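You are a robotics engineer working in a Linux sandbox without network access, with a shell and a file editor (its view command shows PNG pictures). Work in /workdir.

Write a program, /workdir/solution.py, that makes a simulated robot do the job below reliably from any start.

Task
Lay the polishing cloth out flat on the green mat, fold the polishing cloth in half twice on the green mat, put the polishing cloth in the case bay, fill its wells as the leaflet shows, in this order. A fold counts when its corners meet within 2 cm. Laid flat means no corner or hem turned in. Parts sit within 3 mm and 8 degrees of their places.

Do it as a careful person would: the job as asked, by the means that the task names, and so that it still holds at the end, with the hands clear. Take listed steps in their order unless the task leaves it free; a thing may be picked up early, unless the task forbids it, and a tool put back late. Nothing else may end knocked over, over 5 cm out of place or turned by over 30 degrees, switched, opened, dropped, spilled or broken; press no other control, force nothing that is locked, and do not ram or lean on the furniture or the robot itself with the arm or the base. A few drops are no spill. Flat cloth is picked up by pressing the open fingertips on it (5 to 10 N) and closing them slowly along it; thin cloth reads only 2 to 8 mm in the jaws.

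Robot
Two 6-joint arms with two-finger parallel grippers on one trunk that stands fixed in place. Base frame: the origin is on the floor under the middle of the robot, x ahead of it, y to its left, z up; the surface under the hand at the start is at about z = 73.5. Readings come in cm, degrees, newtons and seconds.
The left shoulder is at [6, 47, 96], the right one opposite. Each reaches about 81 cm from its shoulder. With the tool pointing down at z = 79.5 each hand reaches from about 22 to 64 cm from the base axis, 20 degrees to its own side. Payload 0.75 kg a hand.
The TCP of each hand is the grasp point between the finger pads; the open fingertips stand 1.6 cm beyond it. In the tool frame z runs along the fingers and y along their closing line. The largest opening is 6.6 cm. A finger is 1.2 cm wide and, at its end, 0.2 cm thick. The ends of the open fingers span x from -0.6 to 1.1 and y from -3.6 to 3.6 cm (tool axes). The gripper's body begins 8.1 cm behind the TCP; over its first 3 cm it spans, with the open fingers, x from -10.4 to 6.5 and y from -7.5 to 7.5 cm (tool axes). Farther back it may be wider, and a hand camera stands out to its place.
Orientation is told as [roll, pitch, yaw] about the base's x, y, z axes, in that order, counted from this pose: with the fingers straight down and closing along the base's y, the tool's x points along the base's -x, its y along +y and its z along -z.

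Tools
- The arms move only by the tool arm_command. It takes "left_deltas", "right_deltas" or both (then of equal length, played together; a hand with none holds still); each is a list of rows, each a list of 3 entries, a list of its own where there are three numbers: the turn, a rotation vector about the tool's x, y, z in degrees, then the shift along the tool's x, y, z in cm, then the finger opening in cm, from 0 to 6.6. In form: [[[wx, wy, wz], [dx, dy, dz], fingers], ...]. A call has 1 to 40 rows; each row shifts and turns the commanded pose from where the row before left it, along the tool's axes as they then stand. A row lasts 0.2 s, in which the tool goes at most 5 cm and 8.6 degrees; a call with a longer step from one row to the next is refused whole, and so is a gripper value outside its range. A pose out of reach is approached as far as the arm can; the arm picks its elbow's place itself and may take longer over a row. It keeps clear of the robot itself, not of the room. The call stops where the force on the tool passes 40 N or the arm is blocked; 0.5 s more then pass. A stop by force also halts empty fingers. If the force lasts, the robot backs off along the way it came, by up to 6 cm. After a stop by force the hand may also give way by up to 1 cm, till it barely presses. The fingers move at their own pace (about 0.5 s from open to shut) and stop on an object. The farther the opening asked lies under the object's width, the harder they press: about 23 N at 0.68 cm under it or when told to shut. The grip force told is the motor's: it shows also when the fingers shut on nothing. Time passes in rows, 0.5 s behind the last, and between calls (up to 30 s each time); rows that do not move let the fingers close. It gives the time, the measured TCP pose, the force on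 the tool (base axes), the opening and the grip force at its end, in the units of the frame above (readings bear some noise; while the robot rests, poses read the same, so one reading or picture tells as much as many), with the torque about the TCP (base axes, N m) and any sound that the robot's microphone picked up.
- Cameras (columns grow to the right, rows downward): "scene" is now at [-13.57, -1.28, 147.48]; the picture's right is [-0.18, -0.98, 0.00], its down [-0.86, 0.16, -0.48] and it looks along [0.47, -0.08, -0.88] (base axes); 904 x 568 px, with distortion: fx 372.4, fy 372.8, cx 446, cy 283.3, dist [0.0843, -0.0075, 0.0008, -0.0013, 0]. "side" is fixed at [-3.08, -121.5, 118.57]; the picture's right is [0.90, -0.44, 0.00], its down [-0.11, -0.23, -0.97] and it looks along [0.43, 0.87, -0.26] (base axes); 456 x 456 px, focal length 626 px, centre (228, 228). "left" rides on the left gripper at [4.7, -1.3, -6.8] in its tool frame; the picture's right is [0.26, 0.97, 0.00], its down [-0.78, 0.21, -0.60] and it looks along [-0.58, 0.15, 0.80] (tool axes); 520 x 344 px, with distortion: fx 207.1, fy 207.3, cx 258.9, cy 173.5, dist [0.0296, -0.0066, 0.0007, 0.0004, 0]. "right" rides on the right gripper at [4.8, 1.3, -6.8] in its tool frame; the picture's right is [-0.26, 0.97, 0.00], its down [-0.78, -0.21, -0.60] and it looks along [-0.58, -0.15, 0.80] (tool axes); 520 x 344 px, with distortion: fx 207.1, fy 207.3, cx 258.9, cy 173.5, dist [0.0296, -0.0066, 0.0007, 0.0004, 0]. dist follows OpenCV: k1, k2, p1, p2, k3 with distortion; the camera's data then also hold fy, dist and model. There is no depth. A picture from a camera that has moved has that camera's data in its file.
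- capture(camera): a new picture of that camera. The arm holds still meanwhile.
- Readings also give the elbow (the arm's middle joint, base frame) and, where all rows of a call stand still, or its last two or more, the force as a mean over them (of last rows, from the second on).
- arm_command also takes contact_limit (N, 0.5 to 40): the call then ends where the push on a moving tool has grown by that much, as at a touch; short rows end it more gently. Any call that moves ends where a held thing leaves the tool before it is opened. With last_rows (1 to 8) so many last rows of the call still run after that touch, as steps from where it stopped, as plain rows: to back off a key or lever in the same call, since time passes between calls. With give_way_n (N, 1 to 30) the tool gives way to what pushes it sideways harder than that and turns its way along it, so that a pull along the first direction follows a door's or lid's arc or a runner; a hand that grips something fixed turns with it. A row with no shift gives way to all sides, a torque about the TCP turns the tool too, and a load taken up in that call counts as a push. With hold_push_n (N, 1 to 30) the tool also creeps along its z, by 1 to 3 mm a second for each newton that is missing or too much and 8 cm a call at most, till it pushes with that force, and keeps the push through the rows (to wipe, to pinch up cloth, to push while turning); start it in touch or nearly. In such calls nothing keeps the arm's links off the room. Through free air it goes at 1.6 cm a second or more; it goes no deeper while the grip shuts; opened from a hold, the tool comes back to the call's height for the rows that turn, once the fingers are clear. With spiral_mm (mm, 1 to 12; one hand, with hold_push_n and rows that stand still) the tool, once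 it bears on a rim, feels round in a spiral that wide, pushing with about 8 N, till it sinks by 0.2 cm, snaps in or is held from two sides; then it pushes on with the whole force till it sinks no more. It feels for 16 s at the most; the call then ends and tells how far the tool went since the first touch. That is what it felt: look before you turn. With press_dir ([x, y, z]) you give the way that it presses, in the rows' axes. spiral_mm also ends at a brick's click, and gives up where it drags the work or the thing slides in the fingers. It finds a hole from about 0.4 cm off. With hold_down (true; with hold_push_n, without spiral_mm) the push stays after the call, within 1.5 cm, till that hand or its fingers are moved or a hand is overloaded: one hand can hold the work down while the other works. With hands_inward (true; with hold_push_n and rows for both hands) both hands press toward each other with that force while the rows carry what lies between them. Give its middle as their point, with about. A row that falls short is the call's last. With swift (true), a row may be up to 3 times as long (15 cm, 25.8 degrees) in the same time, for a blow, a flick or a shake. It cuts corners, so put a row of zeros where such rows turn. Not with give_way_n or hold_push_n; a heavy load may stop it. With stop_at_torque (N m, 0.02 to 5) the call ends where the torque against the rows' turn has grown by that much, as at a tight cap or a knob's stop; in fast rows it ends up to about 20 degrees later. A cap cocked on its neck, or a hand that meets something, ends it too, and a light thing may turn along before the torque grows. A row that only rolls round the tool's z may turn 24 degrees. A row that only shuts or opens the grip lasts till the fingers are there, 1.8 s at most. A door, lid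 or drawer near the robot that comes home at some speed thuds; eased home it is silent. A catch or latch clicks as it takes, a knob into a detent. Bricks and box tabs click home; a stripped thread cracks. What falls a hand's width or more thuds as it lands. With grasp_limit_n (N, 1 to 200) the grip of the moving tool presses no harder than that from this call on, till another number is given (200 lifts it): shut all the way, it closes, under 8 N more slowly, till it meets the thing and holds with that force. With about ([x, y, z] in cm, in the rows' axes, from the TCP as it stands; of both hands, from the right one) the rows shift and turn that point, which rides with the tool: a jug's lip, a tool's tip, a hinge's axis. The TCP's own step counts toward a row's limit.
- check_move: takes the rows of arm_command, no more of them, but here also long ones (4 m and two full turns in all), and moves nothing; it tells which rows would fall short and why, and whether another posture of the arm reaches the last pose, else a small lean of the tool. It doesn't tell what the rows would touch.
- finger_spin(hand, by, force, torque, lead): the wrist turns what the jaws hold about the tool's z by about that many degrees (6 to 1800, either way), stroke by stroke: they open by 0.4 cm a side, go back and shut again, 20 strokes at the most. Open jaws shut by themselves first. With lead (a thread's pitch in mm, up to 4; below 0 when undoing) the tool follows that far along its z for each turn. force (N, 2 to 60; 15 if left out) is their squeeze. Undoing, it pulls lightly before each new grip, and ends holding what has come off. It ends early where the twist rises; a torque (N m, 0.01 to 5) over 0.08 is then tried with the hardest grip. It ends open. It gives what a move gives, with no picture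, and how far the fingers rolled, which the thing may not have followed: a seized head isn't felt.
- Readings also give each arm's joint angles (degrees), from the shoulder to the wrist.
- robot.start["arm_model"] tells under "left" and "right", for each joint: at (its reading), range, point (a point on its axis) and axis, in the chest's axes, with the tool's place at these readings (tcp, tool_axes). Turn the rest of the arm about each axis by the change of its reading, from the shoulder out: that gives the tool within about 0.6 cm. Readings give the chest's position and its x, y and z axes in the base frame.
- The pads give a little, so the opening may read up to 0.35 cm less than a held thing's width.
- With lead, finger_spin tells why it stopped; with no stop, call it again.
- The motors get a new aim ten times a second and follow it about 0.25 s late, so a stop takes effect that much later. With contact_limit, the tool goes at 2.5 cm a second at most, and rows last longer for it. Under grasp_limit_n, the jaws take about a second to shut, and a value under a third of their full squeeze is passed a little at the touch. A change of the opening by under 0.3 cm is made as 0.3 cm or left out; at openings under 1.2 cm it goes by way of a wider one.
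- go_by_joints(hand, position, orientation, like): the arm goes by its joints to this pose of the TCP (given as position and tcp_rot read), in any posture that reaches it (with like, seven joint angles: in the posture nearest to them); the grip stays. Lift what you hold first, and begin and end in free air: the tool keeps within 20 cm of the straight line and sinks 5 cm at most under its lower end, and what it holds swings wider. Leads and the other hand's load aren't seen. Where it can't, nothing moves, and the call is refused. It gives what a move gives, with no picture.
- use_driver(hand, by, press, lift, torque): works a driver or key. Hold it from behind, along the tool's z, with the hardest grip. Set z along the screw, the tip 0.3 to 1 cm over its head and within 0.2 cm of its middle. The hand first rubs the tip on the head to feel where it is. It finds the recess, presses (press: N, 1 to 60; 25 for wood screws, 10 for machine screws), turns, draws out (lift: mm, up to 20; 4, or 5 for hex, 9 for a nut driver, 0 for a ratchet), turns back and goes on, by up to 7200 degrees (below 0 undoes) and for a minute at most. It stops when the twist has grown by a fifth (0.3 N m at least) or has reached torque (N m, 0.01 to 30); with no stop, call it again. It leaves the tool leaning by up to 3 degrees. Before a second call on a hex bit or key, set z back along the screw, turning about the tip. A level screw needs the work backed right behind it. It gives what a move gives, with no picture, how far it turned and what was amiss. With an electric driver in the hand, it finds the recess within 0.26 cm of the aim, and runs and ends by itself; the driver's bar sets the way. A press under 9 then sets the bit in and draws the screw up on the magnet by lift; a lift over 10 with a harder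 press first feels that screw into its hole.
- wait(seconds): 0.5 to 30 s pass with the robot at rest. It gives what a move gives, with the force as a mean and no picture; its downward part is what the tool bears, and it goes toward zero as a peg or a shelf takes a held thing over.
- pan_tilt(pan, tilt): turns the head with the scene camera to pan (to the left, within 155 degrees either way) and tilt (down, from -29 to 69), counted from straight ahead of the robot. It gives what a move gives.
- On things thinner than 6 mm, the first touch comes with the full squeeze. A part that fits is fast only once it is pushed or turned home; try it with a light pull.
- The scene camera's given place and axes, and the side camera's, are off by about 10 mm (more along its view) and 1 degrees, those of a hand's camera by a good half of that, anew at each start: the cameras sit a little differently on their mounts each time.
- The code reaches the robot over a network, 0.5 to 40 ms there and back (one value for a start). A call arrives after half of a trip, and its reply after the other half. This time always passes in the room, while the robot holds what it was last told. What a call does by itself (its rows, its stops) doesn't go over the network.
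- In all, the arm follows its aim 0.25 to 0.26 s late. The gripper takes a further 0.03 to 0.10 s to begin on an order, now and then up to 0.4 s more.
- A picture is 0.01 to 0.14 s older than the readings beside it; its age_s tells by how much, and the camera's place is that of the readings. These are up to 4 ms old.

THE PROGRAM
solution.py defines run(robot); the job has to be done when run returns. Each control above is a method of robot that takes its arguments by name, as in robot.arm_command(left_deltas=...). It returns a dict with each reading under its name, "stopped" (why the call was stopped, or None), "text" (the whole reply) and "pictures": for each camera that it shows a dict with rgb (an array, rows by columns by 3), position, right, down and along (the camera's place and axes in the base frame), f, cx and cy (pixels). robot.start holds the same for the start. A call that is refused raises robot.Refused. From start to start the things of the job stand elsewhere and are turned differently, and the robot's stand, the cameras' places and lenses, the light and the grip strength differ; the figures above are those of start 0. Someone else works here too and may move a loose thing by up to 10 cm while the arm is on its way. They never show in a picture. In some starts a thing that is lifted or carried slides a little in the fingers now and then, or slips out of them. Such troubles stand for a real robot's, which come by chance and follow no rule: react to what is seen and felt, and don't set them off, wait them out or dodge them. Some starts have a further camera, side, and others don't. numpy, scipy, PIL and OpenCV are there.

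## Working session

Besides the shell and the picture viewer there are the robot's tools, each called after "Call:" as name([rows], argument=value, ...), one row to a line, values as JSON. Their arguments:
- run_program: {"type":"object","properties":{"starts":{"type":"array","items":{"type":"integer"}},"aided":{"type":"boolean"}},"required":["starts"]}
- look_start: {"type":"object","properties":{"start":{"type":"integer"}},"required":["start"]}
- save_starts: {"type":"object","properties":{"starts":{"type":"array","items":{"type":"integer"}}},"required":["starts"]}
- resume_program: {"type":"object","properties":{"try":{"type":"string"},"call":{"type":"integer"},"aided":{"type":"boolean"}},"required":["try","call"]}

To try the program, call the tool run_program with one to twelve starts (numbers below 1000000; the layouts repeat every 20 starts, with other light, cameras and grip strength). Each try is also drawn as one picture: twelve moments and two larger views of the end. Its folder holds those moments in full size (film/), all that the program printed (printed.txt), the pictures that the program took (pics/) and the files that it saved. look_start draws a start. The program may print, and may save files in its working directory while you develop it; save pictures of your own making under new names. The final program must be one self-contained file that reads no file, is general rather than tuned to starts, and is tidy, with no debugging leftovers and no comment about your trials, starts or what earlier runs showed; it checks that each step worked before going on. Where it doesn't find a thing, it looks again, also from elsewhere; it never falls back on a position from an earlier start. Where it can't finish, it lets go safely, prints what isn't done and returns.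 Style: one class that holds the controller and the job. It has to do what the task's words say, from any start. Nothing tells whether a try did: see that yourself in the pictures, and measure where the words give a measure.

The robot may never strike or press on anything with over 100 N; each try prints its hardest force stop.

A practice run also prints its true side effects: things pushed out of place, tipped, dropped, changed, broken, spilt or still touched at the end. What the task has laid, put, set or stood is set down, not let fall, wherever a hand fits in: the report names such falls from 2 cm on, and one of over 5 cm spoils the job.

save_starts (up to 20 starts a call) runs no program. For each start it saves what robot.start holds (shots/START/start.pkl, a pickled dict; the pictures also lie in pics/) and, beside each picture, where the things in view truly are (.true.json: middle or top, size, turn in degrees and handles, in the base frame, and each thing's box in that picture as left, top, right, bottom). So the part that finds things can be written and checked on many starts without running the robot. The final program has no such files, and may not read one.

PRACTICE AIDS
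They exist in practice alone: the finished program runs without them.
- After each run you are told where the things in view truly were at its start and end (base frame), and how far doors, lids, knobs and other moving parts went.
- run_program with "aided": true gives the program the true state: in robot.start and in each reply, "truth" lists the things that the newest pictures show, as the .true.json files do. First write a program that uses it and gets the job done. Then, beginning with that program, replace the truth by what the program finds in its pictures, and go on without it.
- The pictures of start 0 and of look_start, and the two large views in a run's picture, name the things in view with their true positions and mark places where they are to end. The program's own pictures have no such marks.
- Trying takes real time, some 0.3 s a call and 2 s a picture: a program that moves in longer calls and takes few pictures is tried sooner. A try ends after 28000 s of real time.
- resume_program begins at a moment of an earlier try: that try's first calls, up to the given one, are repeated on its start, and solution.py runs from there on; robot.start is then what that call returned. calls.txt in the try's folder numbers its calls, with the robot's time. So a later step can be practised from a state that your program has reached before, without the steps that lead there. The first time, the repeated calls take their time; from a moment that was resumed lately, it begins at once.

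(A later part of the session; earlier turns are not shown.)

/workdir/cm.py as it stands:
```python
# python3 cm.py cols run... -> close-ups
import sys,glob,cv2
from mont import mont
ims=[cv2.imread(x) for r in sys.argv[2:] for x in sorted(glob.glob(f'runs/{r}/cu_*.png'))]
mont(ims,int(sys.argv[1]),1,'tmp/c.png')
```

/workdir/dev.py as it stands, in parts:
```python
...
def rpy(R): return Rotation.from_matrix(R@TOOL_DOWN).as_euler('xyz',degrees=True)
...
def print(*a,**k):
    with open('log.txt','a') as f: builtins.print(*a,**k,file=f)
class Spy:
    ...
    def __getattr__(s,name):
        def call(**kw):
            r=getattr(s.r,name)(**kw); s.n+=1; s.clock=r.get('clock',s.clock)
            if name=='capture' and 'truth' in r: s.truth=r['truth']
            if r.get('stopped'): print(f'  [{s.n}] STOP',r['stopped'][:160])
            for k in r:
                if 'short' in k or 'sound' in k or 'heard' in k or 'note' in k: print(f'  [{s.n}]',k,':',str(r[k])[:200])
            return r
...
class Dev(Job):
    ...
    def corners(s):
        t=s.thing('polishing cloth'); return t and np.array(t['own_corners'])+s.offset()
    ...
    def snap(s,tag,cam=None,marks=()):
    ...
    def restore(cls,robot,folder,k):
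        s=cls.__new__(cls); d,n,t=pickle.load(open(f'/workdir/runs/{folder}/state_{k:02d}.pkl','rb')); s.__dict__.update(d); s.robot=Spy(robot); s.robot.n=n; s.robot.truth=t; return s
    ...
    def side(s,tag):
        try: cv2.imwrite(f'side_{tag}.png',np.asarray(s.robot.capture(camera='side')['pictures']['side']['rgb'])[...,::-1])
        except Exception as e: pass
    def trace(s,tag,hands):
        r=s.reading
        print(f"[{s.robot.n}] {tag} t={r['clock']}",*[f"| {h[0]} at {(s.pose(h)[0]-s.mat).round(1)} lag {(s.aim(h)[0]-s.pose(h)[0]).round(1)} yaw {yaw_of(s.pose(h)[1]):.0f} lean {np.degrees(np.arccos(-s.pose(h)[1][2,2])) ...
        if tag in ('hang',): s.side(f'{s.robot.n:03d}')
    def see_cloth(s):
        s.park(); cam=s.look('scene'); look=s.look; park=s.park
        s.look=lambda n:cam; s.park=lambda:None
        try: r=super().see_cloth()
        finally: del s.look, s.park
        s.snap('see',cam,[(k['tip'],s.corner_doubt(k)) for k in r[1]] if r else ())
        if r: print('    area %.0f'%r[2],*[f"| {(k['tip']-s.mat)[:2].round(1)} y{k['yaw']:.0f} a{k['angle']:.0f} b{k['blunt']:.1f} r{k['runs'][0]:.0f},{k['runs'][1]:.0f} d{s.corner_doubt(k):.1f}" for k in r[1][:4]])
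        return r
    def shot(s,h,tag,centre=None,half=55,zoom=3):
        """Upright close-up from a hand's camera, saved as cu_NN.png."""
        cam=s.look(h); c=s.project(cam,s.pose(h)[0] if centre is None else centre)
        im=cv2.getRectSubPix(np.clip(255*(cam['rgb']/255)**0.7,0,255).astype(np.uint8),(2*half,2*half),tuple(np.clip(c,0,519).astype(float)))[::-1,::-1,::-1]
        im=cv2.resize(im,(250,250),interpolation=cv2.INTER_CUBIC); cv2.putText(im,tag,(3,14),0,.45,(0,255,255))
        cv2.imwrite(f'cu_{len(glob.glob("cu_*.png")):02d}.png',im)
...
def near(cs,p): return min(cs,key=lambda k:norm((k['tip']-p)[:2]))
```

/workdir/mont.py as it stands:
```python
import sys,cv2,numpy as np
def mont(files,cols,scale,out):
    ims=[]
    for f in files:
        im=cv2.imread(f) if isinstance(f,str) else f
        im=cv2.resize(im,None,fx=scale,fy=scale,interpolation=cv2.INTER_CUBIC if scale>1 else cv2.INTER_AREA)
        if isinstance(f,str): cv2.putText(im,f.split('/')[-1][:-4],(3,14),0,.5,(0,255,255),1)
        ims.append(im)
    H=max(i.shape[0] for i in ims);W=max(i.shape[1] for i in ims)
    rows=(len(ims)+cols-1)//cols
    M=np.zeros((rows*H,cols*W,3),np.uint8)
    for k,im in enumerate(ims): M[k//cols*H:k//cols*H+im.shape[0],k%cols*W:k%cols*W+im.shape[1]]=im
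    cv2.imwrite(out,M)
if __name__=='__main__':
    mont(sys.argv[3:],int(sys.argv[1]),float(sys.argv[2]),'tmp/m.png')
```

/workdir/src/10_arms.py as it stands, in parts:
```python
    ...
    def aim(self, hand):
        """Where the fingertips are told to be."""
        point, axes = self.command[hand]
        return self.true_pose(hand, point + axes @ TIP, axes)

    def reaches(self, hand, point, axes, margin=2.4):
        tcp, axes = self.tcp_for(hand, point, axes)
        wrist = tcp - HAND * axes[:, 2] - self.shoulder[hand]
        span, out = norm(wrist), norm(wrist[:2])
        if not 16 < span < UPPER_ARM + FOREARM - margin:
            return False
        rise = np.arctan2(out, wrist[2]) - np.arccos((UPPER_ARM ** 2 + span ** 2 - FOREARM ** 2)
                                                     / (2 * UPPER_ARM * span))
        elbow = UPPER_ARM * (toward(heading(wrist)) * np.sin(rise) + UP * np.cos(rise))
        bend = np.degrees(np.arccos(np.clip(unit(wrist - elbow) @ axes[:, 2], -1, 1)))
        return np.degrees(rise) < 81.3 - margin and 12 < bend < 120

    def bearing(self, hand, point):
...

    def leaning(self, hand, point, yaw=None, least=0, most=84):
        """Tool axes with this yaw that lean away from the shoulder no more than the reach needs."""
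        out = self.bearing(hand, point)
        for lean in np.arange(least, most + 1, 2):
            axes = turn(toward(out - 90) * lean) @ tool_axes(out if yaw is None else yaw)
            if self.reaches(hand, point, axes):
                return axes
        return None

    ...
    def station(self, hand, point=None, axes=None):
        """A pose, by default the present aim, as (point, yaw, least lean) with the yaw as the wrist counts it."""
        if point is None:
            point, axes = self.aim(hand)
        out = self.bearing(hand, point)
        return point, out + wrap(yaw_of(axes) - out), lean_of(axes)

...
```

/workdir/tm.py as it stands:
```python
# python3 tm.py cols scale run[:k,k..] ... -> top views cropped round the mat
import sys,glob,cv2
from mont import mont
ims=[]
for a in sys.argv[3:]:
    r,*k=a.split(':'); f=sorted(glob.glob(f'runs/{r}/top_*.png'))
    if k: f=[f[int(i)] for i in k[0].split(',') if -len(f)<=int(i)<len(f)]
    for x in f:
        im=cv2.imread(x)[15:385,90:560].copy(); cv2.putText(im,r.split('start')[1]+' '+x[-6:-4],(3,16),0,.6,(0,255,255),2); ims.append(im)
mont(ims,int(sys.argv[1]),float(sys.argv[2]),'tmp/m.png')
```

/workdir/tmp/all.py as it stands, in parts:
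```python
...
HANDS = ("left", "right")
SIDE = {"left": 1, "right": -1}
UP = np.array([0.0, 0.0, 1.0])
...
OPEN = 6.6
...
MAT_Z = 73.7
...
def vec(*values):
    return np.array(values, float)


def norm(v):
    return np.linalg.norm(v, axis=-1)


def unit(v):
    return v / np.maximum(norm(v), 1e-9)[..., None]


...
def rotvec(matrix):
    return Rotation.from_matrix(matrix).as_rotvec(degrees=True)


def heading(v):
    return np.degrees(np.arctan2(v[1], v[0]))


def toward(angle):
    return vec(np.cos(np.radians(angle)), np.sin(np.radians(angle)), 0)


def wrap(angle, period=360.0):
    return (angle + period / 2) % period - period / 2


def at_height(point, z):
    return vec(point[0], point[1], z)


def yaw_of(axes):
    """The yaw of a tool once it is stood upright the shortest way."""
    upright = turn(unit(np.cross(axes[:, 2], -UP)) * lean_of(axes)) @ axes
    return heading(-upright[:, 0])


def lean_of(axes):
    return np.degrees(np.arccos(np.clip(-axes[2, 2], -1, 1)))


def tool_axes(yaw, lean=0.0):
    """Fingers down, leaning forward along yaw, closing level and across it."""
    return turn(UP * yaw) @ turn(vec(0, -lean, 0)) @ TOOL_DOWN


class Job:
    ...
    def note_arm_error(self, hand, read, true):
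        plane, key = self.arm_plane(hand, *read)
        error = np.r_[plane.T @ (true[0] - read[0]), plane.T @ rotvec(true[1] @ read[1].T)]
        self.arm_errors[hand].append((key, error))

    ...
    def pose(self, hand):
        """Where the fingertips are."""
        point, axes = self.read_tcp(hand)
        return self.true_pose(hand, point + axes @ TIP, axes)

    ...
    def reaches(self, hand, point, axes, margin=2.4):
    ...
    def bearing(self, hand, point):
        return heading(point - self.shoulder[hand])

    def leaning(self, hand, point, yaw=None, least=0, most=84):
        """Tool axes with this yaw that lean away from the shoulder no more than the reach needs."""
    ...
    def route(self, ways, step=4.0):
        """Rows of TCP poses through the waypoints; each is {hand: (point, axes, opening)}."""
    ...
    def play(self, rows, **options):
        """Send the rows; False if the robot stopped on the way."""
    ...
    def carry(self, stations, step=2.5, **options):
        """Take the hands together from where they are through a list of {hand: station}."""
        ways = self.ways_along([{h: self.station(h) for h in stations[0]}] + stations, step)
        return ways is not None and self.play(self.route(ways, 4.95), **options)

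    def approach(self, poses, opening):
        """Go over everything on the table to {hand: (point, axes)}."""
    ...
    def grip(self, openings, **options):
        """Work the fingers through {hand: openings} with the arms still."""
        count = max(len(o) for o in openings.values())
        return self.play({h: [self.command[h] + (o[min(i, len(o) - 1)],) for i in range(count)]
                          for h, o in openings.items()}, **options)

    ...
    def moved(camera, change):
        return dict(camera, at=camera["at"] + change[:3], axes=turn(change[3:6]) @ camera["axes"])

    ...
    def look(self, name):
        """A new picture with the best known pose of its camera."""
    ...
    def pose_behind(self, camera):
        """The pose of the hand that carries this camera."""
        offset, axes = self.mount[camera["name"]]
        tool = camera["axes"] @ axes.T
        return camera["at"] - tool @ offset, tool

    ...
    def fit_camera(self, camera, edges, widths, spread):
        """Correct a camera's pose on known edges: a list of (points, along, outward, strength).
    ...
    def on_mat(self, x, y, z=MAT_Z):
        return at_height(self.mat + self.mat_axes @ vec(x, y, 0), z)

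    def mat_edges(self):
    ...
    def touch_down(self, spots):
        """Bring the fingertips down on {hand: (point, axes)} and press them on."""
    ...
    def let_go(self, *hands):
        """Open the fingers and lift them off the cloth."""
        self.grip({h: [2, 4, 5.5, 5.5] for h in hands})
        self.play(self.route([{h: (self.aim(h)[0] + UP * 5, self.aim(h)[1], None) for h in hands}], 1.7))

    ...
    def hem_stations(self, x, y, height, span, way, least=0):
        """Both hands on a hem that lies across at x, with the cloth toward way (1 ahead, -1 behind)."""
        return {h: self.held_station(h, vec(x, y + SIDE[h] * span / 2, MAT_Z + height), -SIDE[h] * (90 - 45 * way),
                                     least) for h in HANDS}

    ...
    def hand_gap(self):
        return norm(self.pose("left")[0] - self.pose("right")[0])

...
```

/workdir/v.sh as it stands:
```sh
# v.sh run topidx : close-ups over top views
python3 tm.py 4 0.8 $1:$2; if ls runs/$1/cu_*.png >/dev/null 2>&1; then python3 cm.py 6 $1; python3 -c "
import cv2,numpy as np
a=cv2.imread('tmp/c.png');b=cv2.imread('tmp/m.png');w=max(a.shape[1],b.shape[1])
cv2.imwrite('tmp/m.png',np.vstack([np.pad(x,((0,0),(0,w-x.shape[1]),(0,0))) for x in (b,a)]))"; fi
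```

```bash
cd /workdir; cat runs/021_start0/log.txt | cut -c1-230; sh v.sh 021_start0 0,1,2,3
```

```text
[137] over t=187.4 | l at [ 1.6 14.3  2.6] lag [ 0.4  0.5 -0.1] yaw -38 lean 1 F [-14.0, 6.5, 2.1] op 0.18 gf 23.1 | r at [  5.  -12.2   2.3] lag [ 0.3 -0.1  0.2] yaw 52 lean 19 F [-15.7, -12.8, 3.9] op 0.13 gf 23.5
[141] SNAP 8 see t=194.1 [[8.2, 15.5, 1.1], [8.7, -12.1, 2.2], [2.4, -13.9, 0.5], [-1.1, 15.6, 0.3]] top 75.9 open 0.6
    area 525 | [-9.6 15. ] y-41 a84 b0.5 r8,22 d0.7 | [ -7.6 -15.3] y52 a84 b0.6 r20,32 d0.9 | [ 10.8 -11.5] y155 a107 b0.1 r20,5 d1.0 | [ 9.  16.5] y-123 a60 b0.6 r6,22 d2.0
[156] pinch t=214.2 | l at [ 6.4 15.4  0.7] lag [ 0.5 -0.1  1.3] yaw 58 lean 2 F [-3.5, 1.8, -3.6] op 0.14 gf 23.1 | r at [  8.9 -10.2   0.8] lag [ 0.5 -0.5  1.2] yaw 23 lean 37 F [12.0, 14.3, -6.2] op 0.0 gf 12.8
[169] pinch t=225.1 | r at [  9.6 -11.5   0.8] lag [ 0.3 -0.4  1.2] yaw 22 lean 35 F [14.0, 14.3, -6.3] op 0.0 gf 17.5
```

View /workdir/tmp/m.png

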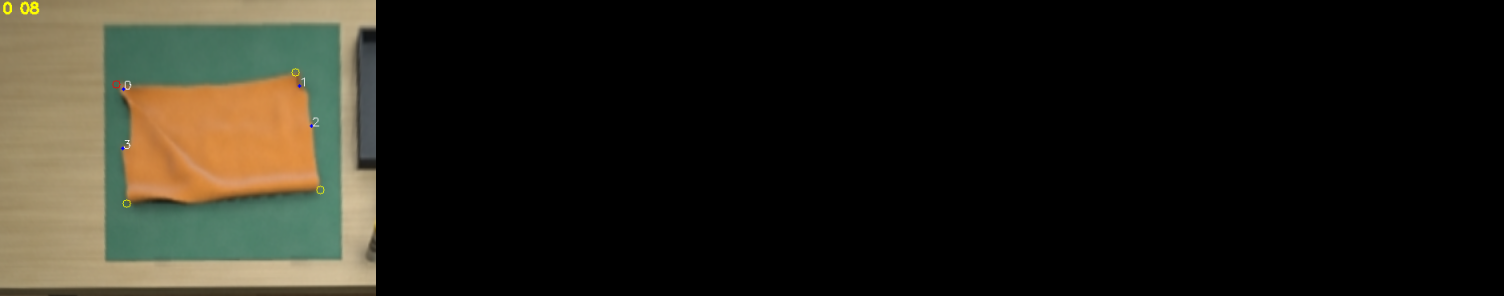

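```bash
cd /workdir; cat > solution.py <<'E'
import sys; sys.path.insert(0,'/workdir')
from dev import *
from dev import print
def run(robot):
    s=Dev.restore(robot,'020_start0',7)
    y=np.clip(3,s.mat[1]-1.5,s.mat[1]+1.5)
    xn=s.mat[0]-16; span=28.4
    H=lambda x,z,l=25:s.hem_stations(xn+x,y,z,span,1,l)
    for run_,x0,path,speed in ((11,-6,((12,19),(22,7),(28,4)),4.6),(0.1,-10,((-10,24),(10,15),(22,7),(28,4)),2.5),(13,-6,((18,16),(28,4)),4.9),(0.1,-6,((12,19),(22,7),(28,4)),2)):
        s.carry([H(x0+run_,32.5)],1.5); s.robot.wait(seconds=2)
        s.carry([H(x0,32.5)]+[H(x,z,10) for x,z in path],speed)
        cam=s.snap('half')
        s.carry([H(20,15),H(8,26),H(5,32.5)],2); s.robot.wait(seconds=2); s.look('scene'); print((s.corners()-s.mat).round(1).tolist())
    s.carry([H(10,20),H(26,2)],3); s.let_go(*HANDS); s.see_cloth()
E
```

```text
(no output)
```

Call:
resume_program(try="020_start0", call=144, aided=true)

```text
start 0: the program ran to its end; ended at 264 s after 33 calls; force stops 0; side effects: none; picture: runs/022_start0/film.png
truly, at the start (base frame, cm): polishing cloth middle [51.6, 38.3, 74.9], its own corners [[55.9, 45.3, 72.0], [48.5, 39.7, 73.6], [42.5, 30.1, 73.6], [62.6, 35.6, 73.6]], 27% lying open; green mat top [51.0, 6.0, 73.7], turned -90.0 degrees; case bay top [56.5, -25.0, 73.9], turned -90.0 degrees; lens spray middle [32.7, -27.9, 77.9], turned 76.0 degrees; dust blower middle [41.3, -27.2, 77.9], turned -83.0 degrees; swab tube middle [33.1, -17.2, 77.3], turned -169.0 degrees; dusting brush middle [42.0, -33.4, 77.1], turned -109.0 degrees; grease pot middle [41.3, -20.6, 75.3], turned 159.0 degrees; colour filter middle [36.6, -38.0, 75.1], turned -121.0 degrees; colour filter middle [49.2, -49.6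, 75.1], turned 172.0 degrees; optics care case middle [56.5, -30.0, 74.7], turned -90.0 degrees; narrow copper plate middle [37.0, -49.5, 74.9], turned -90.0 degrees; wide copper plate middle [37.0, -54.5, 74.9], turned -90.0 degrees; plate rest middle [37.0, -58.5, 74.1], turned 0.0 degrees; wide copper plate middle [37.0, -61.3, 74.9], turned -90.0 degrees; lower cell frame middle [47.0, -60.0, 74.1], turned -90.0 degrees
truly, at the end (base frame, cm): polishing cloth middle [53.3, 5.5, 74.1], its own corners [[67.9, 18.1, 74.8], [63.5, -9.3, 75.7], [43.2, -8.1, 74.1], [47.4, 20.9, 73.8]], 72% lying open; green mat top [51.0, 6.0, 73.7], turned -90.0 degrees; case bay top [56.5, -25.0, 73.9], turned -90.0 degrees; lens spray middle [32.7, -27.9, 77.9], turned 76.0 degrees; dust blower middle [41.3, -27.2, 77.9], turned -83.0 degrees; swab tube middle [33.1, -17.2, 77.3], turned -169.0 degrees; dusting brush middle [42.0, -33.4, 77.1], turned -109.0 degrees; grease pot middle [41.3, -20.6, 75.3], turned 159.0 degrees; colour filter middle [36.6, -38.0, 75.1], turned -121.0 degrees; colour filter middle [49.2, -49.6, 75.1], turned 172.0 degrees; narrow copper plate middle [37.0, -49.5, 74.9], turned -90.0 degrees; wide copper plate middle [37.0, -54.5, 74.9], turned -90.0 degrees; plate rest middle [37.0, -58.5, 74.1], turned 0.0 degrees; wide copper plate middle [37.0, -61.3, 74.9], turned -90.0 degrees; narrow copper plate middle [37.0, -66.7, 74.9], turned -90.0 degrees; lower cell frame middle [47.0, -60.0, 74.1], turned -90.0 degrees
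```

```bash
cd /workdir; cat runs/022_start0/log.txt | cut -c1-230; sh v.sh 022_start0 0,1,2,3
```

```text
[148] SNAP 8 half t=197.3 [[11.5, 12.6, 3.8], [12.4, -14.7, 4.5], [-12.9, -14.2, 0.3], [-9.2, 15.2, 0.1]] top 79.7 open 0.84
[[-11.2, 13.3, 31.2], [-10.9, -15.5, 31.1], [-9.7, -13.8, 3.9], [-8.6, 15.5, 7.7]]
[155] SNAP 9 half t=214.8 [[11.6, 12.4, 4.0], [12.5, -14.8, 4.5], [-13.1, -13.8, 0.2], [-9.4, 15.8, 0.1]] top 79.6 open 0.84
[[-11.1, 13.3, 31.2], [-10.9, -15.4, 31.2], [-9.3, -13.7, 3.8], [-8.3, 15.6, 7.6]]
[162] SNAP 10 half t=229.0 [[11.6, 12.3, 3.9], [12.5, -14.8, 4.5], [-13.0, -14.2, 0.2], [-7.5, 14.0, 0.1]] top 79.5 open 0.84
[[-11.2, 13.2, 31.5], [-10.9, -15.5, 31.3], [-9.2, -13.6, 3.8], [-7.9, 15.4, 8.2]]
[169] SNAP 11 half t=246.4 [[11.8, 12.2, 4.3], [12.5, -14.7, 4.5], [-12.8, -14.0, 0.3], [-8.7, 15.4, 0.1]] top 79.7 open 0.83
[[-11.0, 13.3, 31.4], [-10.9, -15.5, 31.3], [-10.0, -13.5, 3.9], [-7.2, 15.3, 8.1]]
[177] SNAP 12 see t=263.9 [[16.9, 12.1, 1.1], [12.5, -15.3, 2.0], [-7.8, -14.1, 0.4], [-3.6, 14.9, 0.1]] top 75.7 open 0.72
    area 646 | [ 14.8 -14.8] y142 a102 b0.1 r21,7 d0.6 | [ -7.1 -13.9] y44 a111 b0.1 r14,13 d0.9 | [17.8 12.9] y-136 a62 b0.4 r6,18 d1.2 | [-3.7 15.4] y-60 a104 b0.6 r12,5 d1.8
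```

View /workdir/tmp/m.png

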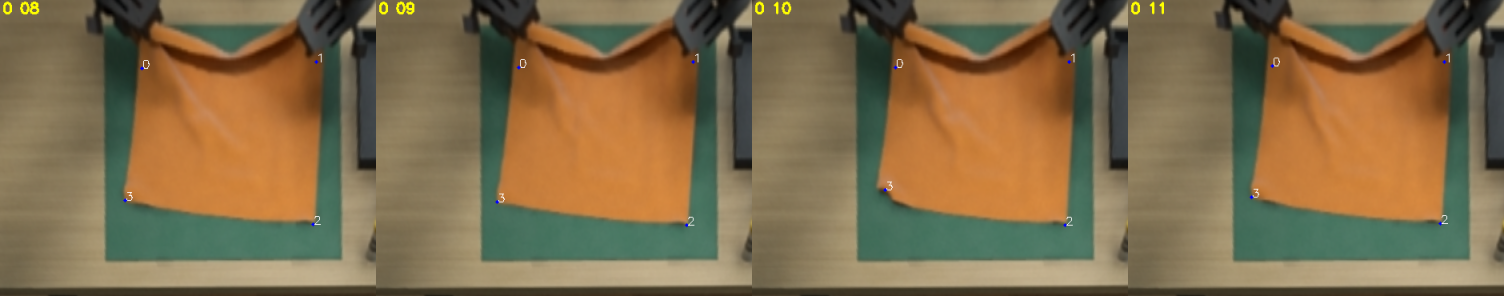

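```bash
cd /workdir; ls runs/022_start0/pics | grep png | tail -9 | tr '\n' ' '; python3 - <<'E'
import cv2,pickle,numpy as np,glob
from mont import mont
f=sorted(glob.glob('runs/022_start0/pics/*_scene.png'))
a=cv2.imread(f[-9])[130:350,320:540]; b=cv2.imread(f[-8])[170:430,290:550]; c=cv2.imread(f[-1])[130:350,320:540]
mont([cv2.resize(np.ascontiguousarray(x),(520,520),interpolation=cv2.INTER_CUBIC) for x in (a,b,c)],3,1,'tmp/m.png')
E
```

```text
178_scene.png 181_scene.png 185_scene.png 188_scene.png 192_scene.png 195_scene.png 199_scene.png 202_scene.png 207_scene.png 
```

View /workdir/tmp/m.png

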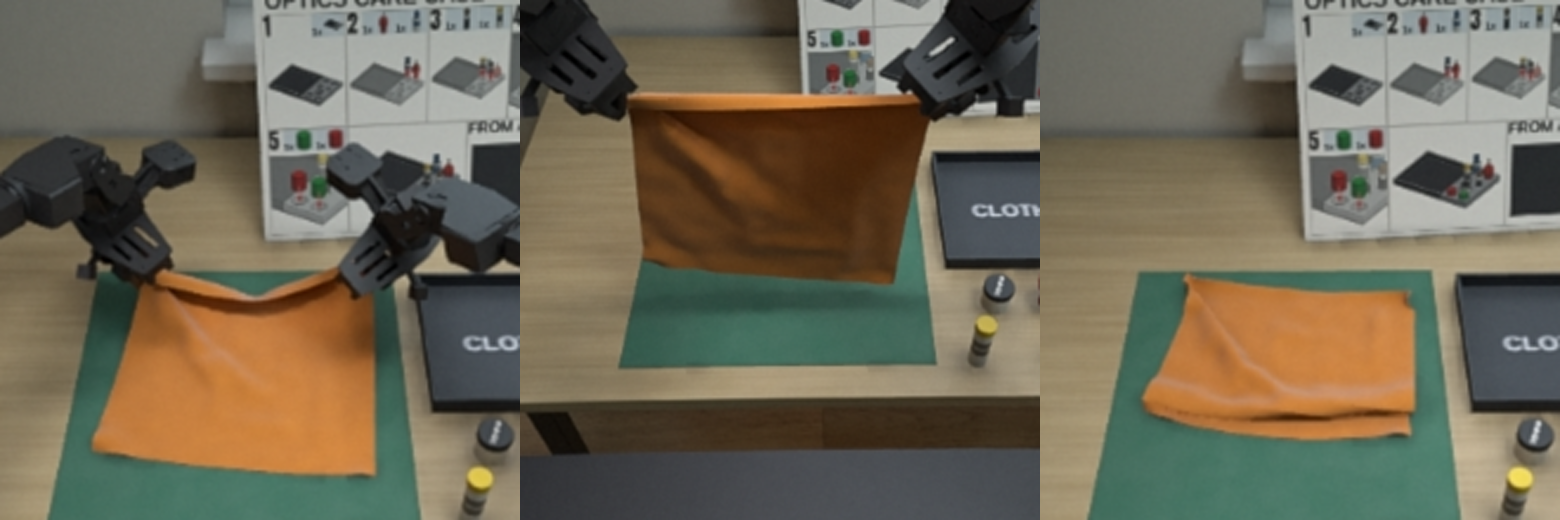

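```bash
cd /workdir; cat >> dev.py <<'E'
def level_spot(s,h,point,ridge,yaws=(0,180),least=0):
    out=s.bearing(h,point); opts=[]
    for d in yaws:
        yaw=ridge+d; way=np.sign(np.cos(np.radians(yaw-out)))
        for lean in range(least,45,2):
            if s.reaches(h,point-UP*1.2,tool_axes(yaw,lean*way)): opts.append((lean+abs(wrap(yaw-out))/20,yaw,lean*way)); break
    return point,tool_axes(*min(opts)[1:])
def refit(s,h):
    cam=s.look(h); ch,seen=s.fit_camera(cam,s.mat_edges(),(12,5,2),vec(.5,.5,.4,1.5,1.5,1.5))
    before=s.pose(h); cam2=s.moved(cam,ch); t=s.pose_behind(cam2); b=s.pose_behind(cam)
    print('refit',h,seen.reshape(4,-1).sum(1),t[0]-b[0],rotvec(t[1]@b[1].T))
    if np.sort(seen.reshape(4,-1).sum(1))[1]>=5:
        for _ in range(2): s.note_arm_error(h,cam['read'],t)
def pinch(s,spots,opening=4.8):
    s.approach({h:(p+UP*4,R) for h,(p,R) in spots.items()},opening)
    s.touch_down(spots); s.trace('pressed',spots)
    s.grip({h:[0,0] for h in spots}); s.trace('closed',spots)
    s.play(s.route([{h:(p+UP*2,R,0) for h,(p,R) in spots.items()}],0.8)); s.grip({h:[0] for h in spots}); s.trace('pinch',spots)
E
cat > solution.py <<'E'
import sys; sys.path.insert(0,'/workdir')
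from dev import *
from dev import print
def run(robot):
    s=Dev.restore(robot,'015_start0',5)
    o,cs,A=s.see_cloth(); c=s.corners()
    m={'left':(c[0]+c[3])/2,'right':(c[1]+c[2])/2}; ac=unit(at_height(m['left']-m['right'],0))
    pts={h:at_height(m[h]-ac*SIDE[h]*1.0,MAT_Z+0.1) for h in HANDS}
    S=lambda:{h:level_spot(s,h,pts[h],heading(ac)) for h in HANDS}
    s.approach({h:(p+UP*16,s.leaning(h,p+UP*16,yaw_of(R),lean_of(R))) for h,(p,R) in S().items()},OPEN)
    for h in HANDS: refit(s,h)
    pinch(s,S())
    for h in HANDS: s.shot(h,h)
    s.snap('pinched')
    x,y,_=(pts['left']+pts['right'])/2; g=s.hand_gap()
    H=lambda x,z,span,l=20:{h:(vec(x,y+SIDE[h]*span/2,MAT_Z+z),-SIDE[h]*90,l) for h in HANDS}
    s.carry([H(x,8,g),H(x,16,g)],1.5)
    for span in np.arange(g,g+6,0.7):
        s.carry([H(x,16,span)],1)
        if span-s.hand_gap()>1.9: break
    span=s.hand_gap()-0.3; print('gap',g,'span',span); s.side('hang'); s.snap('hung')
    x0=s.mat[0]+4
    s.carry([H(x0-6,15.5,span)],1.5); s.robot.wait(seconds=1)
    s.carry([H(x0,15.5,span),H(x0-9,8,span),H(x0-15,3,span,30),H(x0-19,1,span,35)],3.5)
    s.trace('laid',HANDS); s.snap('laid')
    s.let_go(*HANDS)
    s.see_cloth(); c=s.corners(); print('off',c[0]-c[3],c[1]-c[2])
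E
```

```text
(no output)
```

Call:
resume_program(try="015_start0", call=117, aided=true)

```text
start 0: the program ran to its end; ended at 207 s after 37 calls; force stops 0; side effects: none; picture: runs/023_start0/film.png
truly, at the start (base frame, cm): polishing cloth middle [51.6, 38.3, 74.9], its own corners [[55.9, 45.3, 72.0], [48.5, 39.7, 73.6], [42.5, 30.1, 73.6], [62.6, 35.6, 73.6]], 27% lying open; green mat top [51.0, 6.0, 73.7], turned -90.0 degrees; case bay top [56.5, -25.0, 73.9], turned -90.0 degrees; lens spray middle [32.7, -27.9, 77.9], turned 76.0 degrees; dust blower middle [41.3, -27.2, 77.9], turned -83.0 degrees; swab tube middle [33.1, -17.2, 77.3], turned -169.0 degrees; dusting brush middle [42.0, -33.4, 77.1], turned -109.0 degrees; grease pot middle [41.3, -20.6, 75.3], turned 159.0 degrees; colour filter middle [36.6, -38.0, 75.1], turned -121.0 degrees; colour filter middle [49.2, -49.6, 75.1], turned 172.0 degrees; optics care case middle [56.5, -30.0, 74.7], turned -90.0 degrees; narrow copper plate middle [37.0, -49.5, 74.9], turned -90.0 degrees; wide copper plate middle [37.0, -54.5, 74.9], turned -90.0 degrees; plate rest middle [37.0, -58.5, 74.1], turned 0.0 degrees; wide copper plate middle [37.0, -61.3, 74.9], turned -90.0 degrees; lower cell frame middle [47.0, -60.0, 74.1], turned -90.0 degrees
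truly, at the end (base frame, cm): polishing cloth middle [47.7, 4.6, 73.9], its own corners [[54.1, 19.8, 74.1], [55.1, -9.4, 73.8], [55.2, -9.9, 74.5], [53.8, 19.3, 74.8]], 51% lying open; green mat top [51.0, 6.0, 73.7], turned -90.0 degrees; case bay top [56.5, -25.0, 73.9], turned -90.0 degrees; lens spray middle [32.7, -27.9, 77.9], turned 76.0 degrees; dust blower middle [41.3, -27.2, 77.9], turned -83.0 degrees; swab tube middle [33.1, -17.2, 77.3], turned -169.0 degrees; dusting brush middle [42.0, -33.4, 77.1], turned -109.0 degrees; grease pot middle [41.3, -20.6, 75.3], turned 159.0 degrees; colour filter middle [36.6, -38.0, 75.1], turned -121.0 degrees; colour filter middle [49.2, -49.6, 75.1], turned 172.0 degrees; narrow copper plate middle [37.0, -49.5, 74.9], turned -90.0 degrees
```

```bash
cd /workdir; tail -n +3 runs/023_start0/log.txt | cut -c1-230; sh v.sh 023_start0 1,2,3,4
```

```text
refit left [19 17  9 29] [ 0.06 -0.03 -0.05] [ 0.    0.16 -1.06]
refit right [21 30  7 12] [-0.05  0.58 -0.08] [-0.3  -0.2   0.09]
[131] pressed t=178.1 | l at [-2.8 12.8  0.1] lag [ 0.   0.1 -0.9] yaw -87 lean 0 F [-13.9, 8.8, 13.2] op 4.72 gf 0.0 | r at [ -1.2 -14.3   0.2] lag [-0.4  0.2 -0.8] yaw 93 lean 2 F [-12.3, -10.7, 9.9] op 4.78 gf 0.1
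[132] closed t=183.9 | l at [-2.5 12.7  0.1] lag [-0.2  0.3 -0.9] yaw -87 lean 0 F [-6.1, 4.7, 9.4] op 0.34 gf 6.6 | r at [ -1.1 -14.    0.2] lag [-0.5 -0.1 -0.8] yaw 93 lean 2 F [-11.2, -10.1, 9.2] op 0.32 gf 4.7
[134] pinch t=185.9 | l at [-3.  12.9  1.1] lag [ 0.3 -0.   1. ] yaw -87 lean 1 F [2.6, -2.7, -5.7] op 0.26 gf 5.1 | r at [ -1.6 -14.6   0.5] lag [0.4 0.4 1.6] yaw 93 lean 1 F [-0.6, -0.7, -5.7] op 0.29 gf 4.6
[137] SNAP 7 pinched t=185.9 [[-15.8, 13.8, 0.4], [-14.4, -15.8, 0.1], [11.8, -15.3, 0.5], [10.4, 14.4, 0.5]] top 76.1 open 0.91
gap 27.537240688811377 span 28.599626006538365
[146] SNAP 8 hung t=193.1 [[-2.5, 13.8, 2.1], [-3.2, -15.2, 1.6], [-1.7, -15.6, 1.8], [-1.8, 13.4, 2.5]] top 90.3 open 0.07
[149] laid t=198.1 | l at [-7.9 13.5  5.1] lag [-7.1  0.1 -4.1] yaw -90 lean 32 F [7.5, -4.6, -5.4] op 0.26 gf 4.9 | r at [ -8.1 -15.2   4.5] lag [-6.9  0.3 -3.5] yaw 90 lean 24 F [8.1, 8.0, -3.9] op 0.29 gf 4.1
[150] SNAP 9 laid t=198.1 [[3.1, 13.9, 0.3], [4.2, -15.4, 0.2], [4.3, -15.9, 0.8], [3.0, 13.4, 1.1]] top 79.8 open 0.45
[154] SNAP 10 see t=206.6 [[3.1, 13.8, 0.4], [4.1, -15.4, 0.1], [4.2, -15.9, 0.8], [2.8, 13.3, 1.1]] top 74.8 open 0.51
    area 452 | [  4.8 -16.1] y136 a88 b0.1 r32,17 d0.0 | [-10.5 -16.6] y46 a91 b0.4 r16,32 d0.5 | [-11.7  13.2] y-44 a87 b0.5 r32,18 d0.6 | [ 4.2 14.1] y-135 a81 b0.7 r17,13 d1.2
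off [ 0.3  0.5 -0.7] [-0.1  0.5 -0.7]
```

View /workdir/tmp/m.png

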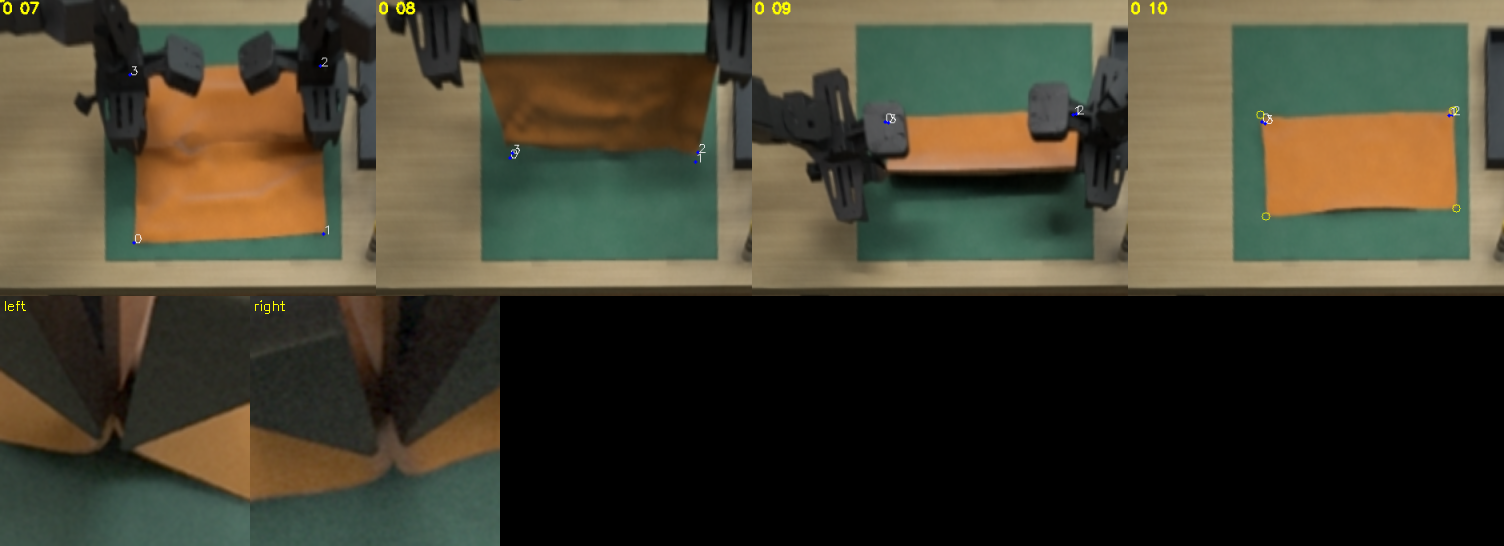

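```bash
cd /workdir; sed -n '145,152p' runs/023_start0/calls.txt | cut -c1-400; cat runs/023_start0/printed.txt | tail -5
```

```text
145 193.1 s capture
146 193.2 s capture
147 194.0 s arm_command
148 195.5 s wait
149 198.1 s arm_command
150 198.2 s capture
151 199.9 s arm_command
152 201.1 s arm_command
```

```bash
cd /workdir; python3 - <<'E'
p='src/10_arms.py'; t=open(p).read()
t=t.replace('''        bend = np.degrees(np.arccos(np.clip(unit(wrist - elbow) @ axes[:, 2], -1, 1)))
        return np.degrees(rise) < 81.3 - margin and 12 < bend < 120
''','''        forearm = unit(wrist - elbow)
        bent_down = np.cross(forearm, axes[:, 2]) @ toward(heading(wrist) + 90)
        return np.degrees(rise) < 81.3 - margin and bent_down > 0.3 and forearm @ axes[:, 2] > -0.5
''')
t=t.replace('''    def leaning(self, hand, point, yaw=None, least=0, most=84):
        """Tool axes with this yaw that lean away from the shoulder no more than the reach needs."""
        out = self.bearing(hand, point)
        for lean in np.arange(least, most + 1, 2):''','''    def leaning(self, hand, point, yaw=None, wish=0):
        """Tool axes with this yaw that lean away from the shoulder as near to the wish as the reach allows."""
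        out = self.bearing(hand, point)
        for lean in np.r_[np.arange(wish, 85, 2), np.arange(wish - 2, -1, -2)]:''')
open(p,'w').write(t)
p='dev.py'; t=open(p).read()
t=t.replace("            for k in r:\n","            if name=='arm_command':\n                for l in r['text'].split('\\n'):\n                    if ('short' in l or 'reach' in l or 'clear' in l or 'heard' in l) and not r.get('stopped'): print(f'  [{s.n}] TEXT',l[:250])\n            for k in r:\n")
t+='''
def check(s,ways):
    rows=s.route(ways,4.9); d={}
    for h in rows:
        ps=[s.command[h]+(s.opening[h],)]+rows[h][:40]
        d[h+'_deltas']=[[rotvec(a[1].T@b[1]).tolist(),(a[1].T@(b[0]-a[0])).tolist(),float(b[2])] for a,b in zip(ps,ps[1:])]
    r=s.robot.check_move(**d); print('CHECK',{k:v for k,v in r.items() if k not in('pictures','truth') and not k.startswith(('left_','right_','chest'))}); return r
'''
open(p,'w').write(t)
E
cat > solution.py <<'E'
import sys; sys.path.insert(0,'/workdir')
from dev import *
from dev import print
def run(robot):
    s=Dev.restore(robot,'023_start0',10)
    o,cs,A=s.see_cloth(); T=lambda x,y:near(cs,s.on_mat(x,y))['tip']
    m={'left':(T(5,15)+T(5,-15))/2-vec(.5,0,0),'right':(T(-11,15)+T(-11,-15))/2}; ac=unit(at_height(m['left']-m['right'],0))
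    pts={h:at_height(m[h]-ac*SIDE[h]*1.3,MAT_Z+0.2) for h in HANDS}
    S={'left':level_spot(s,'left',pts['left'],heading(ac),(0,),26),'right':level_spot(s,'right',pts['right'],heading(ac),(180,),26)}
    print({h:(S[h][0]-s.mat,rpy(S[h][1])) for h in S})
    for h in ('right','left'):
        s.approach({h:(S[h][0]+UP*12+vec(0,SIDE[h]*8,0),S[h][1])},OPEN)
    check(s,[{h:(S[h][0]+UP*d,S[h][1],None) for h in S} for d in (4,0)])
    s.play(s.route([{h:(S[h][0]+UP*5,S[h][1],None) for h in S}],3))
    pinch(s,S,5.2); s.side('p')
    for h in HANDS: s.shot(h,h)
    s.snap('pinched')
    c=(pts['left']+pts['right'])/2; g=s.hand_gap()
    P=lambda dy,z,span:{h:(at_height(c+ac*SIDE[h]*span/2+vec(-2,dy,0)*(z<15.9),MAT_Z+z),S[h][1],None) for h in HANDS}
    s.play(s.route([P(0,16,g)],1.5))
    for span in np.arange(g,g+4,0.6):
        s.play(s.route([P(0,16,span)],1))
        if span-s.hand_gap()>1.7: break
    span=s.hand_gap()-0.2; print('gap',g,'span',span); s.side('hang'); s.snap('hung')
    st={h:s.station(h) for h in HANDS}
    H=lambda dy,z:{h:(P(dy,z,span)[h][0],st[h][1],st[h][2]) for h in HANDS}
    s.carry([H(3,15.8)],1.5); s.robot.wait(seconds=1)
    print(s.carry([H(9,15.8),H(0,8),H(-6,3),H(-10,1.2)],3.5))
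    s.trace('laid',HANDS); s.snap('laid')
    s.let_go(*HANDS)
    s.play(s.route([{h:(s.aim(h)[0]+vec(0,SIDE[h]*12,8),s.aim(h)[1],None) for h in HANDS}],3))
    s.see_cloth(); c=s.corners(); print('spread',norm(c[:,None]-c[None]).max())
E
```

```text
(no output)
```

Call:
resume_program(try="023_start0", call=154, aided=true)

```text
start 0: the program ran to its end; ended at 253 s after 37 calls; force stops 1, the hardest at 40 N; side effects: none; picture: runs/024_start0/film.png
truly, at the start (base frame, cm): polishing cloth middle [51.6, 38.3, 74.9], its own corners [[55.9, 45.3, 72.0], [48.5, 39.7, 73.6], [42.5, 30.1, 73.6], [62.6, 35.6, 73.6]], 27% lying open; green mat top [51.0, 6.0, 73.7], turned -90.0 degrees; case bay top [56.5, -25.0, 73.9], turned -90.0 degrees; lens spray middle [32.7, -27.9, 77.9], turned 76.0 degrees; dust blower middle [41.3, -27.2, 77.9], turned -83.0 degrees; swab tube middle [33.1, -17.2, 77.3], turned -169.0 degrees; dusting brush middle [42.0, -33.4, 77.1], turned -109.0 degrees; grease pot middle [41.3, -20.6, 75.3], turned 159.0 degrees; colour filter middle [36.6, -38.0, 75.1], turned -121.0 degrees; colour filter middle [49.2, -49.6, 75.1], turned 172.0 degrees; optics care case middle [56.5, -30.0, 74.7], turned -90.0 degrees; narrow copper plate middle [37.0, -49.5, 74.9], turned -90.0 degrees; wide copper plate middle [37.0, -54.5, 74.9], turned -90.0 degrees; plate rest middle [37.0, -58.5, 74.1], turned 0.0 degrees; wide copper plate middle [37.0, -61.3, 74.9], turned -90.0 degrees; lower cell frame middle [47.0, -60.0, 74.1], turned -90.0 degrees
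truly, at the end (base frame, cm): polishing cloth middle [42.9, 3.7, 74.6], its own corners [[50.6, 15.6, 74.4], [41.2, 2.7, 73.8], [48.8, 3.7, 73.8], [50.5, 10.8, 74.3]], 33% lying open; green mat top [51.0, 6.0, 73.7], turned -90.0 degrees; case bay top [56.5, -25.0, 73.9], turned -90.0 degrees; lens spray middle [32.7, -27.9, 77.9], turned 76.0 degrees; dust blower middle [41.3, -27.2, 77.9], turned -83.0 degrees; swab tube middle [33.1, -17.2, 77.3], turned -169.0 degrees; dusting brush middle [42.0, -33.4, 77.1], turned -109.0 degrees; grease pot middle [41.3, -20.6, 75.3], turned 159.0 degrees; colour filter middle [36.6, -38.0, 75.1], turned -121.0 degrees; colour filter middle [49.2, -49.6, 75.1], turned 172.0 degrees; narrow copper plate middle [37.0, -49.5, 74.9], turned -90.0 degrees; wide copper plate middle [37.0, -54.5, 74.9], turned -90.0 degrees; plate rest middle [37.0, -58.5, 74.1], turned 0.0 degrees; wide copper plate middle [37.0, -61.3, 74.9], turned -90.0 degrees; narrow copper plate middle [37.0, -66.7, 74.9], turned -90.0 degrees; lower cell frame middle [47.0, -60.0, 74.1], turned -90.0 degrees
```

```bash
cd /workdir; tail -n +3 runs/024_start0/log.txt | cut -c1-400; sh v.sh 024_start0 1,2,3,4
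```

```text
{'left': (array([ 2.71, -1.05,  0.2 ]), array([  0.  , -26.  ,   2.47])), 'right': (array([-9.75, -1.58,  0.2 ]), array([   0.  ,   26.  , -177.53]))}
  [157] TEXT right hand out of reach, approached as far as the arm can: row 25 (row 25: the arm is stretched; short by 0.5 cm and 6.0 degrees)
  [159] left hand would fall short : row 2, 3 (row 2: joint 2 at its end (1 is at the shoulder); short by 3.8 cm and 0.0 degrees; no clear posture reaches the last pose from here; it does with the tool turned by [-18.0, -23.0, -9.0] degr
  [159] right hand would fall short : row 1, 2, 3 (row 1: the arm is stretched; short by 3.4 cm and 0.0 degrees; no clear posture reaches the last pose from here; it does with the tool turned by [29.0, -1.0, 8.0] degrees about the base ax
CHECK {'stopped': None, 'text': 'left hand would fall short: row 2, 3 (row 2: joint 2 at its end (1 is at the shoulder); short by 3.8 cm and 0.0 degrees; no clear posture reaches the last pose from here; it does with the tool turned by [-18.0, -23.0, -9.0] degrees about the base axes)\nright hand would fall short: row 1, 2, 3 (row 1: the arm is stretched; short by 3.4 cm and 0.0 degrees; no clear 
  [160] TEXT right hand out of reach, approached as far as the arm can: row 1 (row 1: the arm is stretched; short by 2.2 cm and 0.0 degrees)
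[170] pressed t=228.7 | l at [8.3 3.7 0.1] lag [-6.9 -5.9 -9.9] yaw 2 lean 26 F [-15.7, 12.5, 10.1] op 5.2 gf 0.6 | r at [-5.9 -5.5  0.6] lag [ -5.2   5.1 -11.9] yaw -178 lean 21 F [-2.0, -2.9, 9.9] op 5.2 gf 0.3
  [171] STOP stopped in row 1 (left hand): the force on the tool passed its limit at 40 N (the readings are from after the stop); the commanded pose is now the measured one
[171] closed t=229.8 | l at [8.5 3.9 0.1] lag [0. 0. 0.] yaw 2 lean 27 F [-6.5, 4.9, 1.3] op 0.0 gf 0.2 | r at [-5.9 -5.4  0.6] lag [0.2 0.  0.2] yaw -178 lean 21 F [2.5, 4.0, 0.8] op 1.31 gf 1.2
[173] pinch t=233.0 | l at [ 2.8 -0.7  1.2] lag [-0.  -0.4  1. ] yaw 2 lean 26 F [9.4, -10.3, -6.0] op 0.0 gf 0.0 | r at [-9.3 -2.   3.3] lag [-0.5  0.5 -1.1] yaw -178 lean 14 F [-10.5, -18.5, 1.8] op 0.21 gf 22.7
[177] SNAP 12 pinched t=233.0 [[2.7, 13.7, 0.7], [2.0, -15.5, 0.3], [2.1, -9.6, 0.7], [2.5, 10.8, 1.0]] top 78.5 open 0.46
  [178] TEXT right hand out of reach, approached as far as the arm can: row 9 (row 9: the arm is stretched; short by 0.8 cm and 0.0 degrees)
gap 12.304618736510008 span 10.781386524730777
[182] SNAP 13 hung t=237.2 [[0.8, 11.5, 0.7], [-6.4, -11.8, 0.3], [-0.5, -5.9, 2.2], [0.7, 6.8, 0.8]] top 87.9 open 0.31
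True
[185] laid t=243.1 | l at [  0.6 -10.6   0.7] lag [-0.7 -0.5  0.5] yaw 3 lean 28 F [-15.9, 18.3, 9.8] op 0.03 gf 0.7 | r at [-11.8 -10.7   0.5] lag [ 0.9 -0.8  0.7] yaw -179 lean 21 F [4.5, 6.5, -1.4] op 0.24 gf 20.4
[186] SNAP 14 laid t=243.1 [[-0.4, 9.6, 0.7], [-9.8, -3.3, 0.1], [-2.2, -2.2, 0.2], [-0.4, 4.8, 0.6]] top 76.7 open 0.33
[191] SNAP 15 see t=253.4 [[-0.4, 9.6, 0.7], [-9.8, -3.3, 0.1], [-2.2, -2.3, 0.1], [-0.5, 4.8, 0.6]] top 76.9 open 0.33
    area 294 | [0.2 9.8] y-126 a88 b0.3 r16,15 d0.0 | [-14.9   6.7] y-31 a88 b0.4 r5,16 d0.5 | [-1.1 -9.3] y131 a114 b0.3 r6,14 d1.1 | [-12.5 -11.8] y65 a112 b0.4 r6,10 d1.2
spread 15.972789361911715
```

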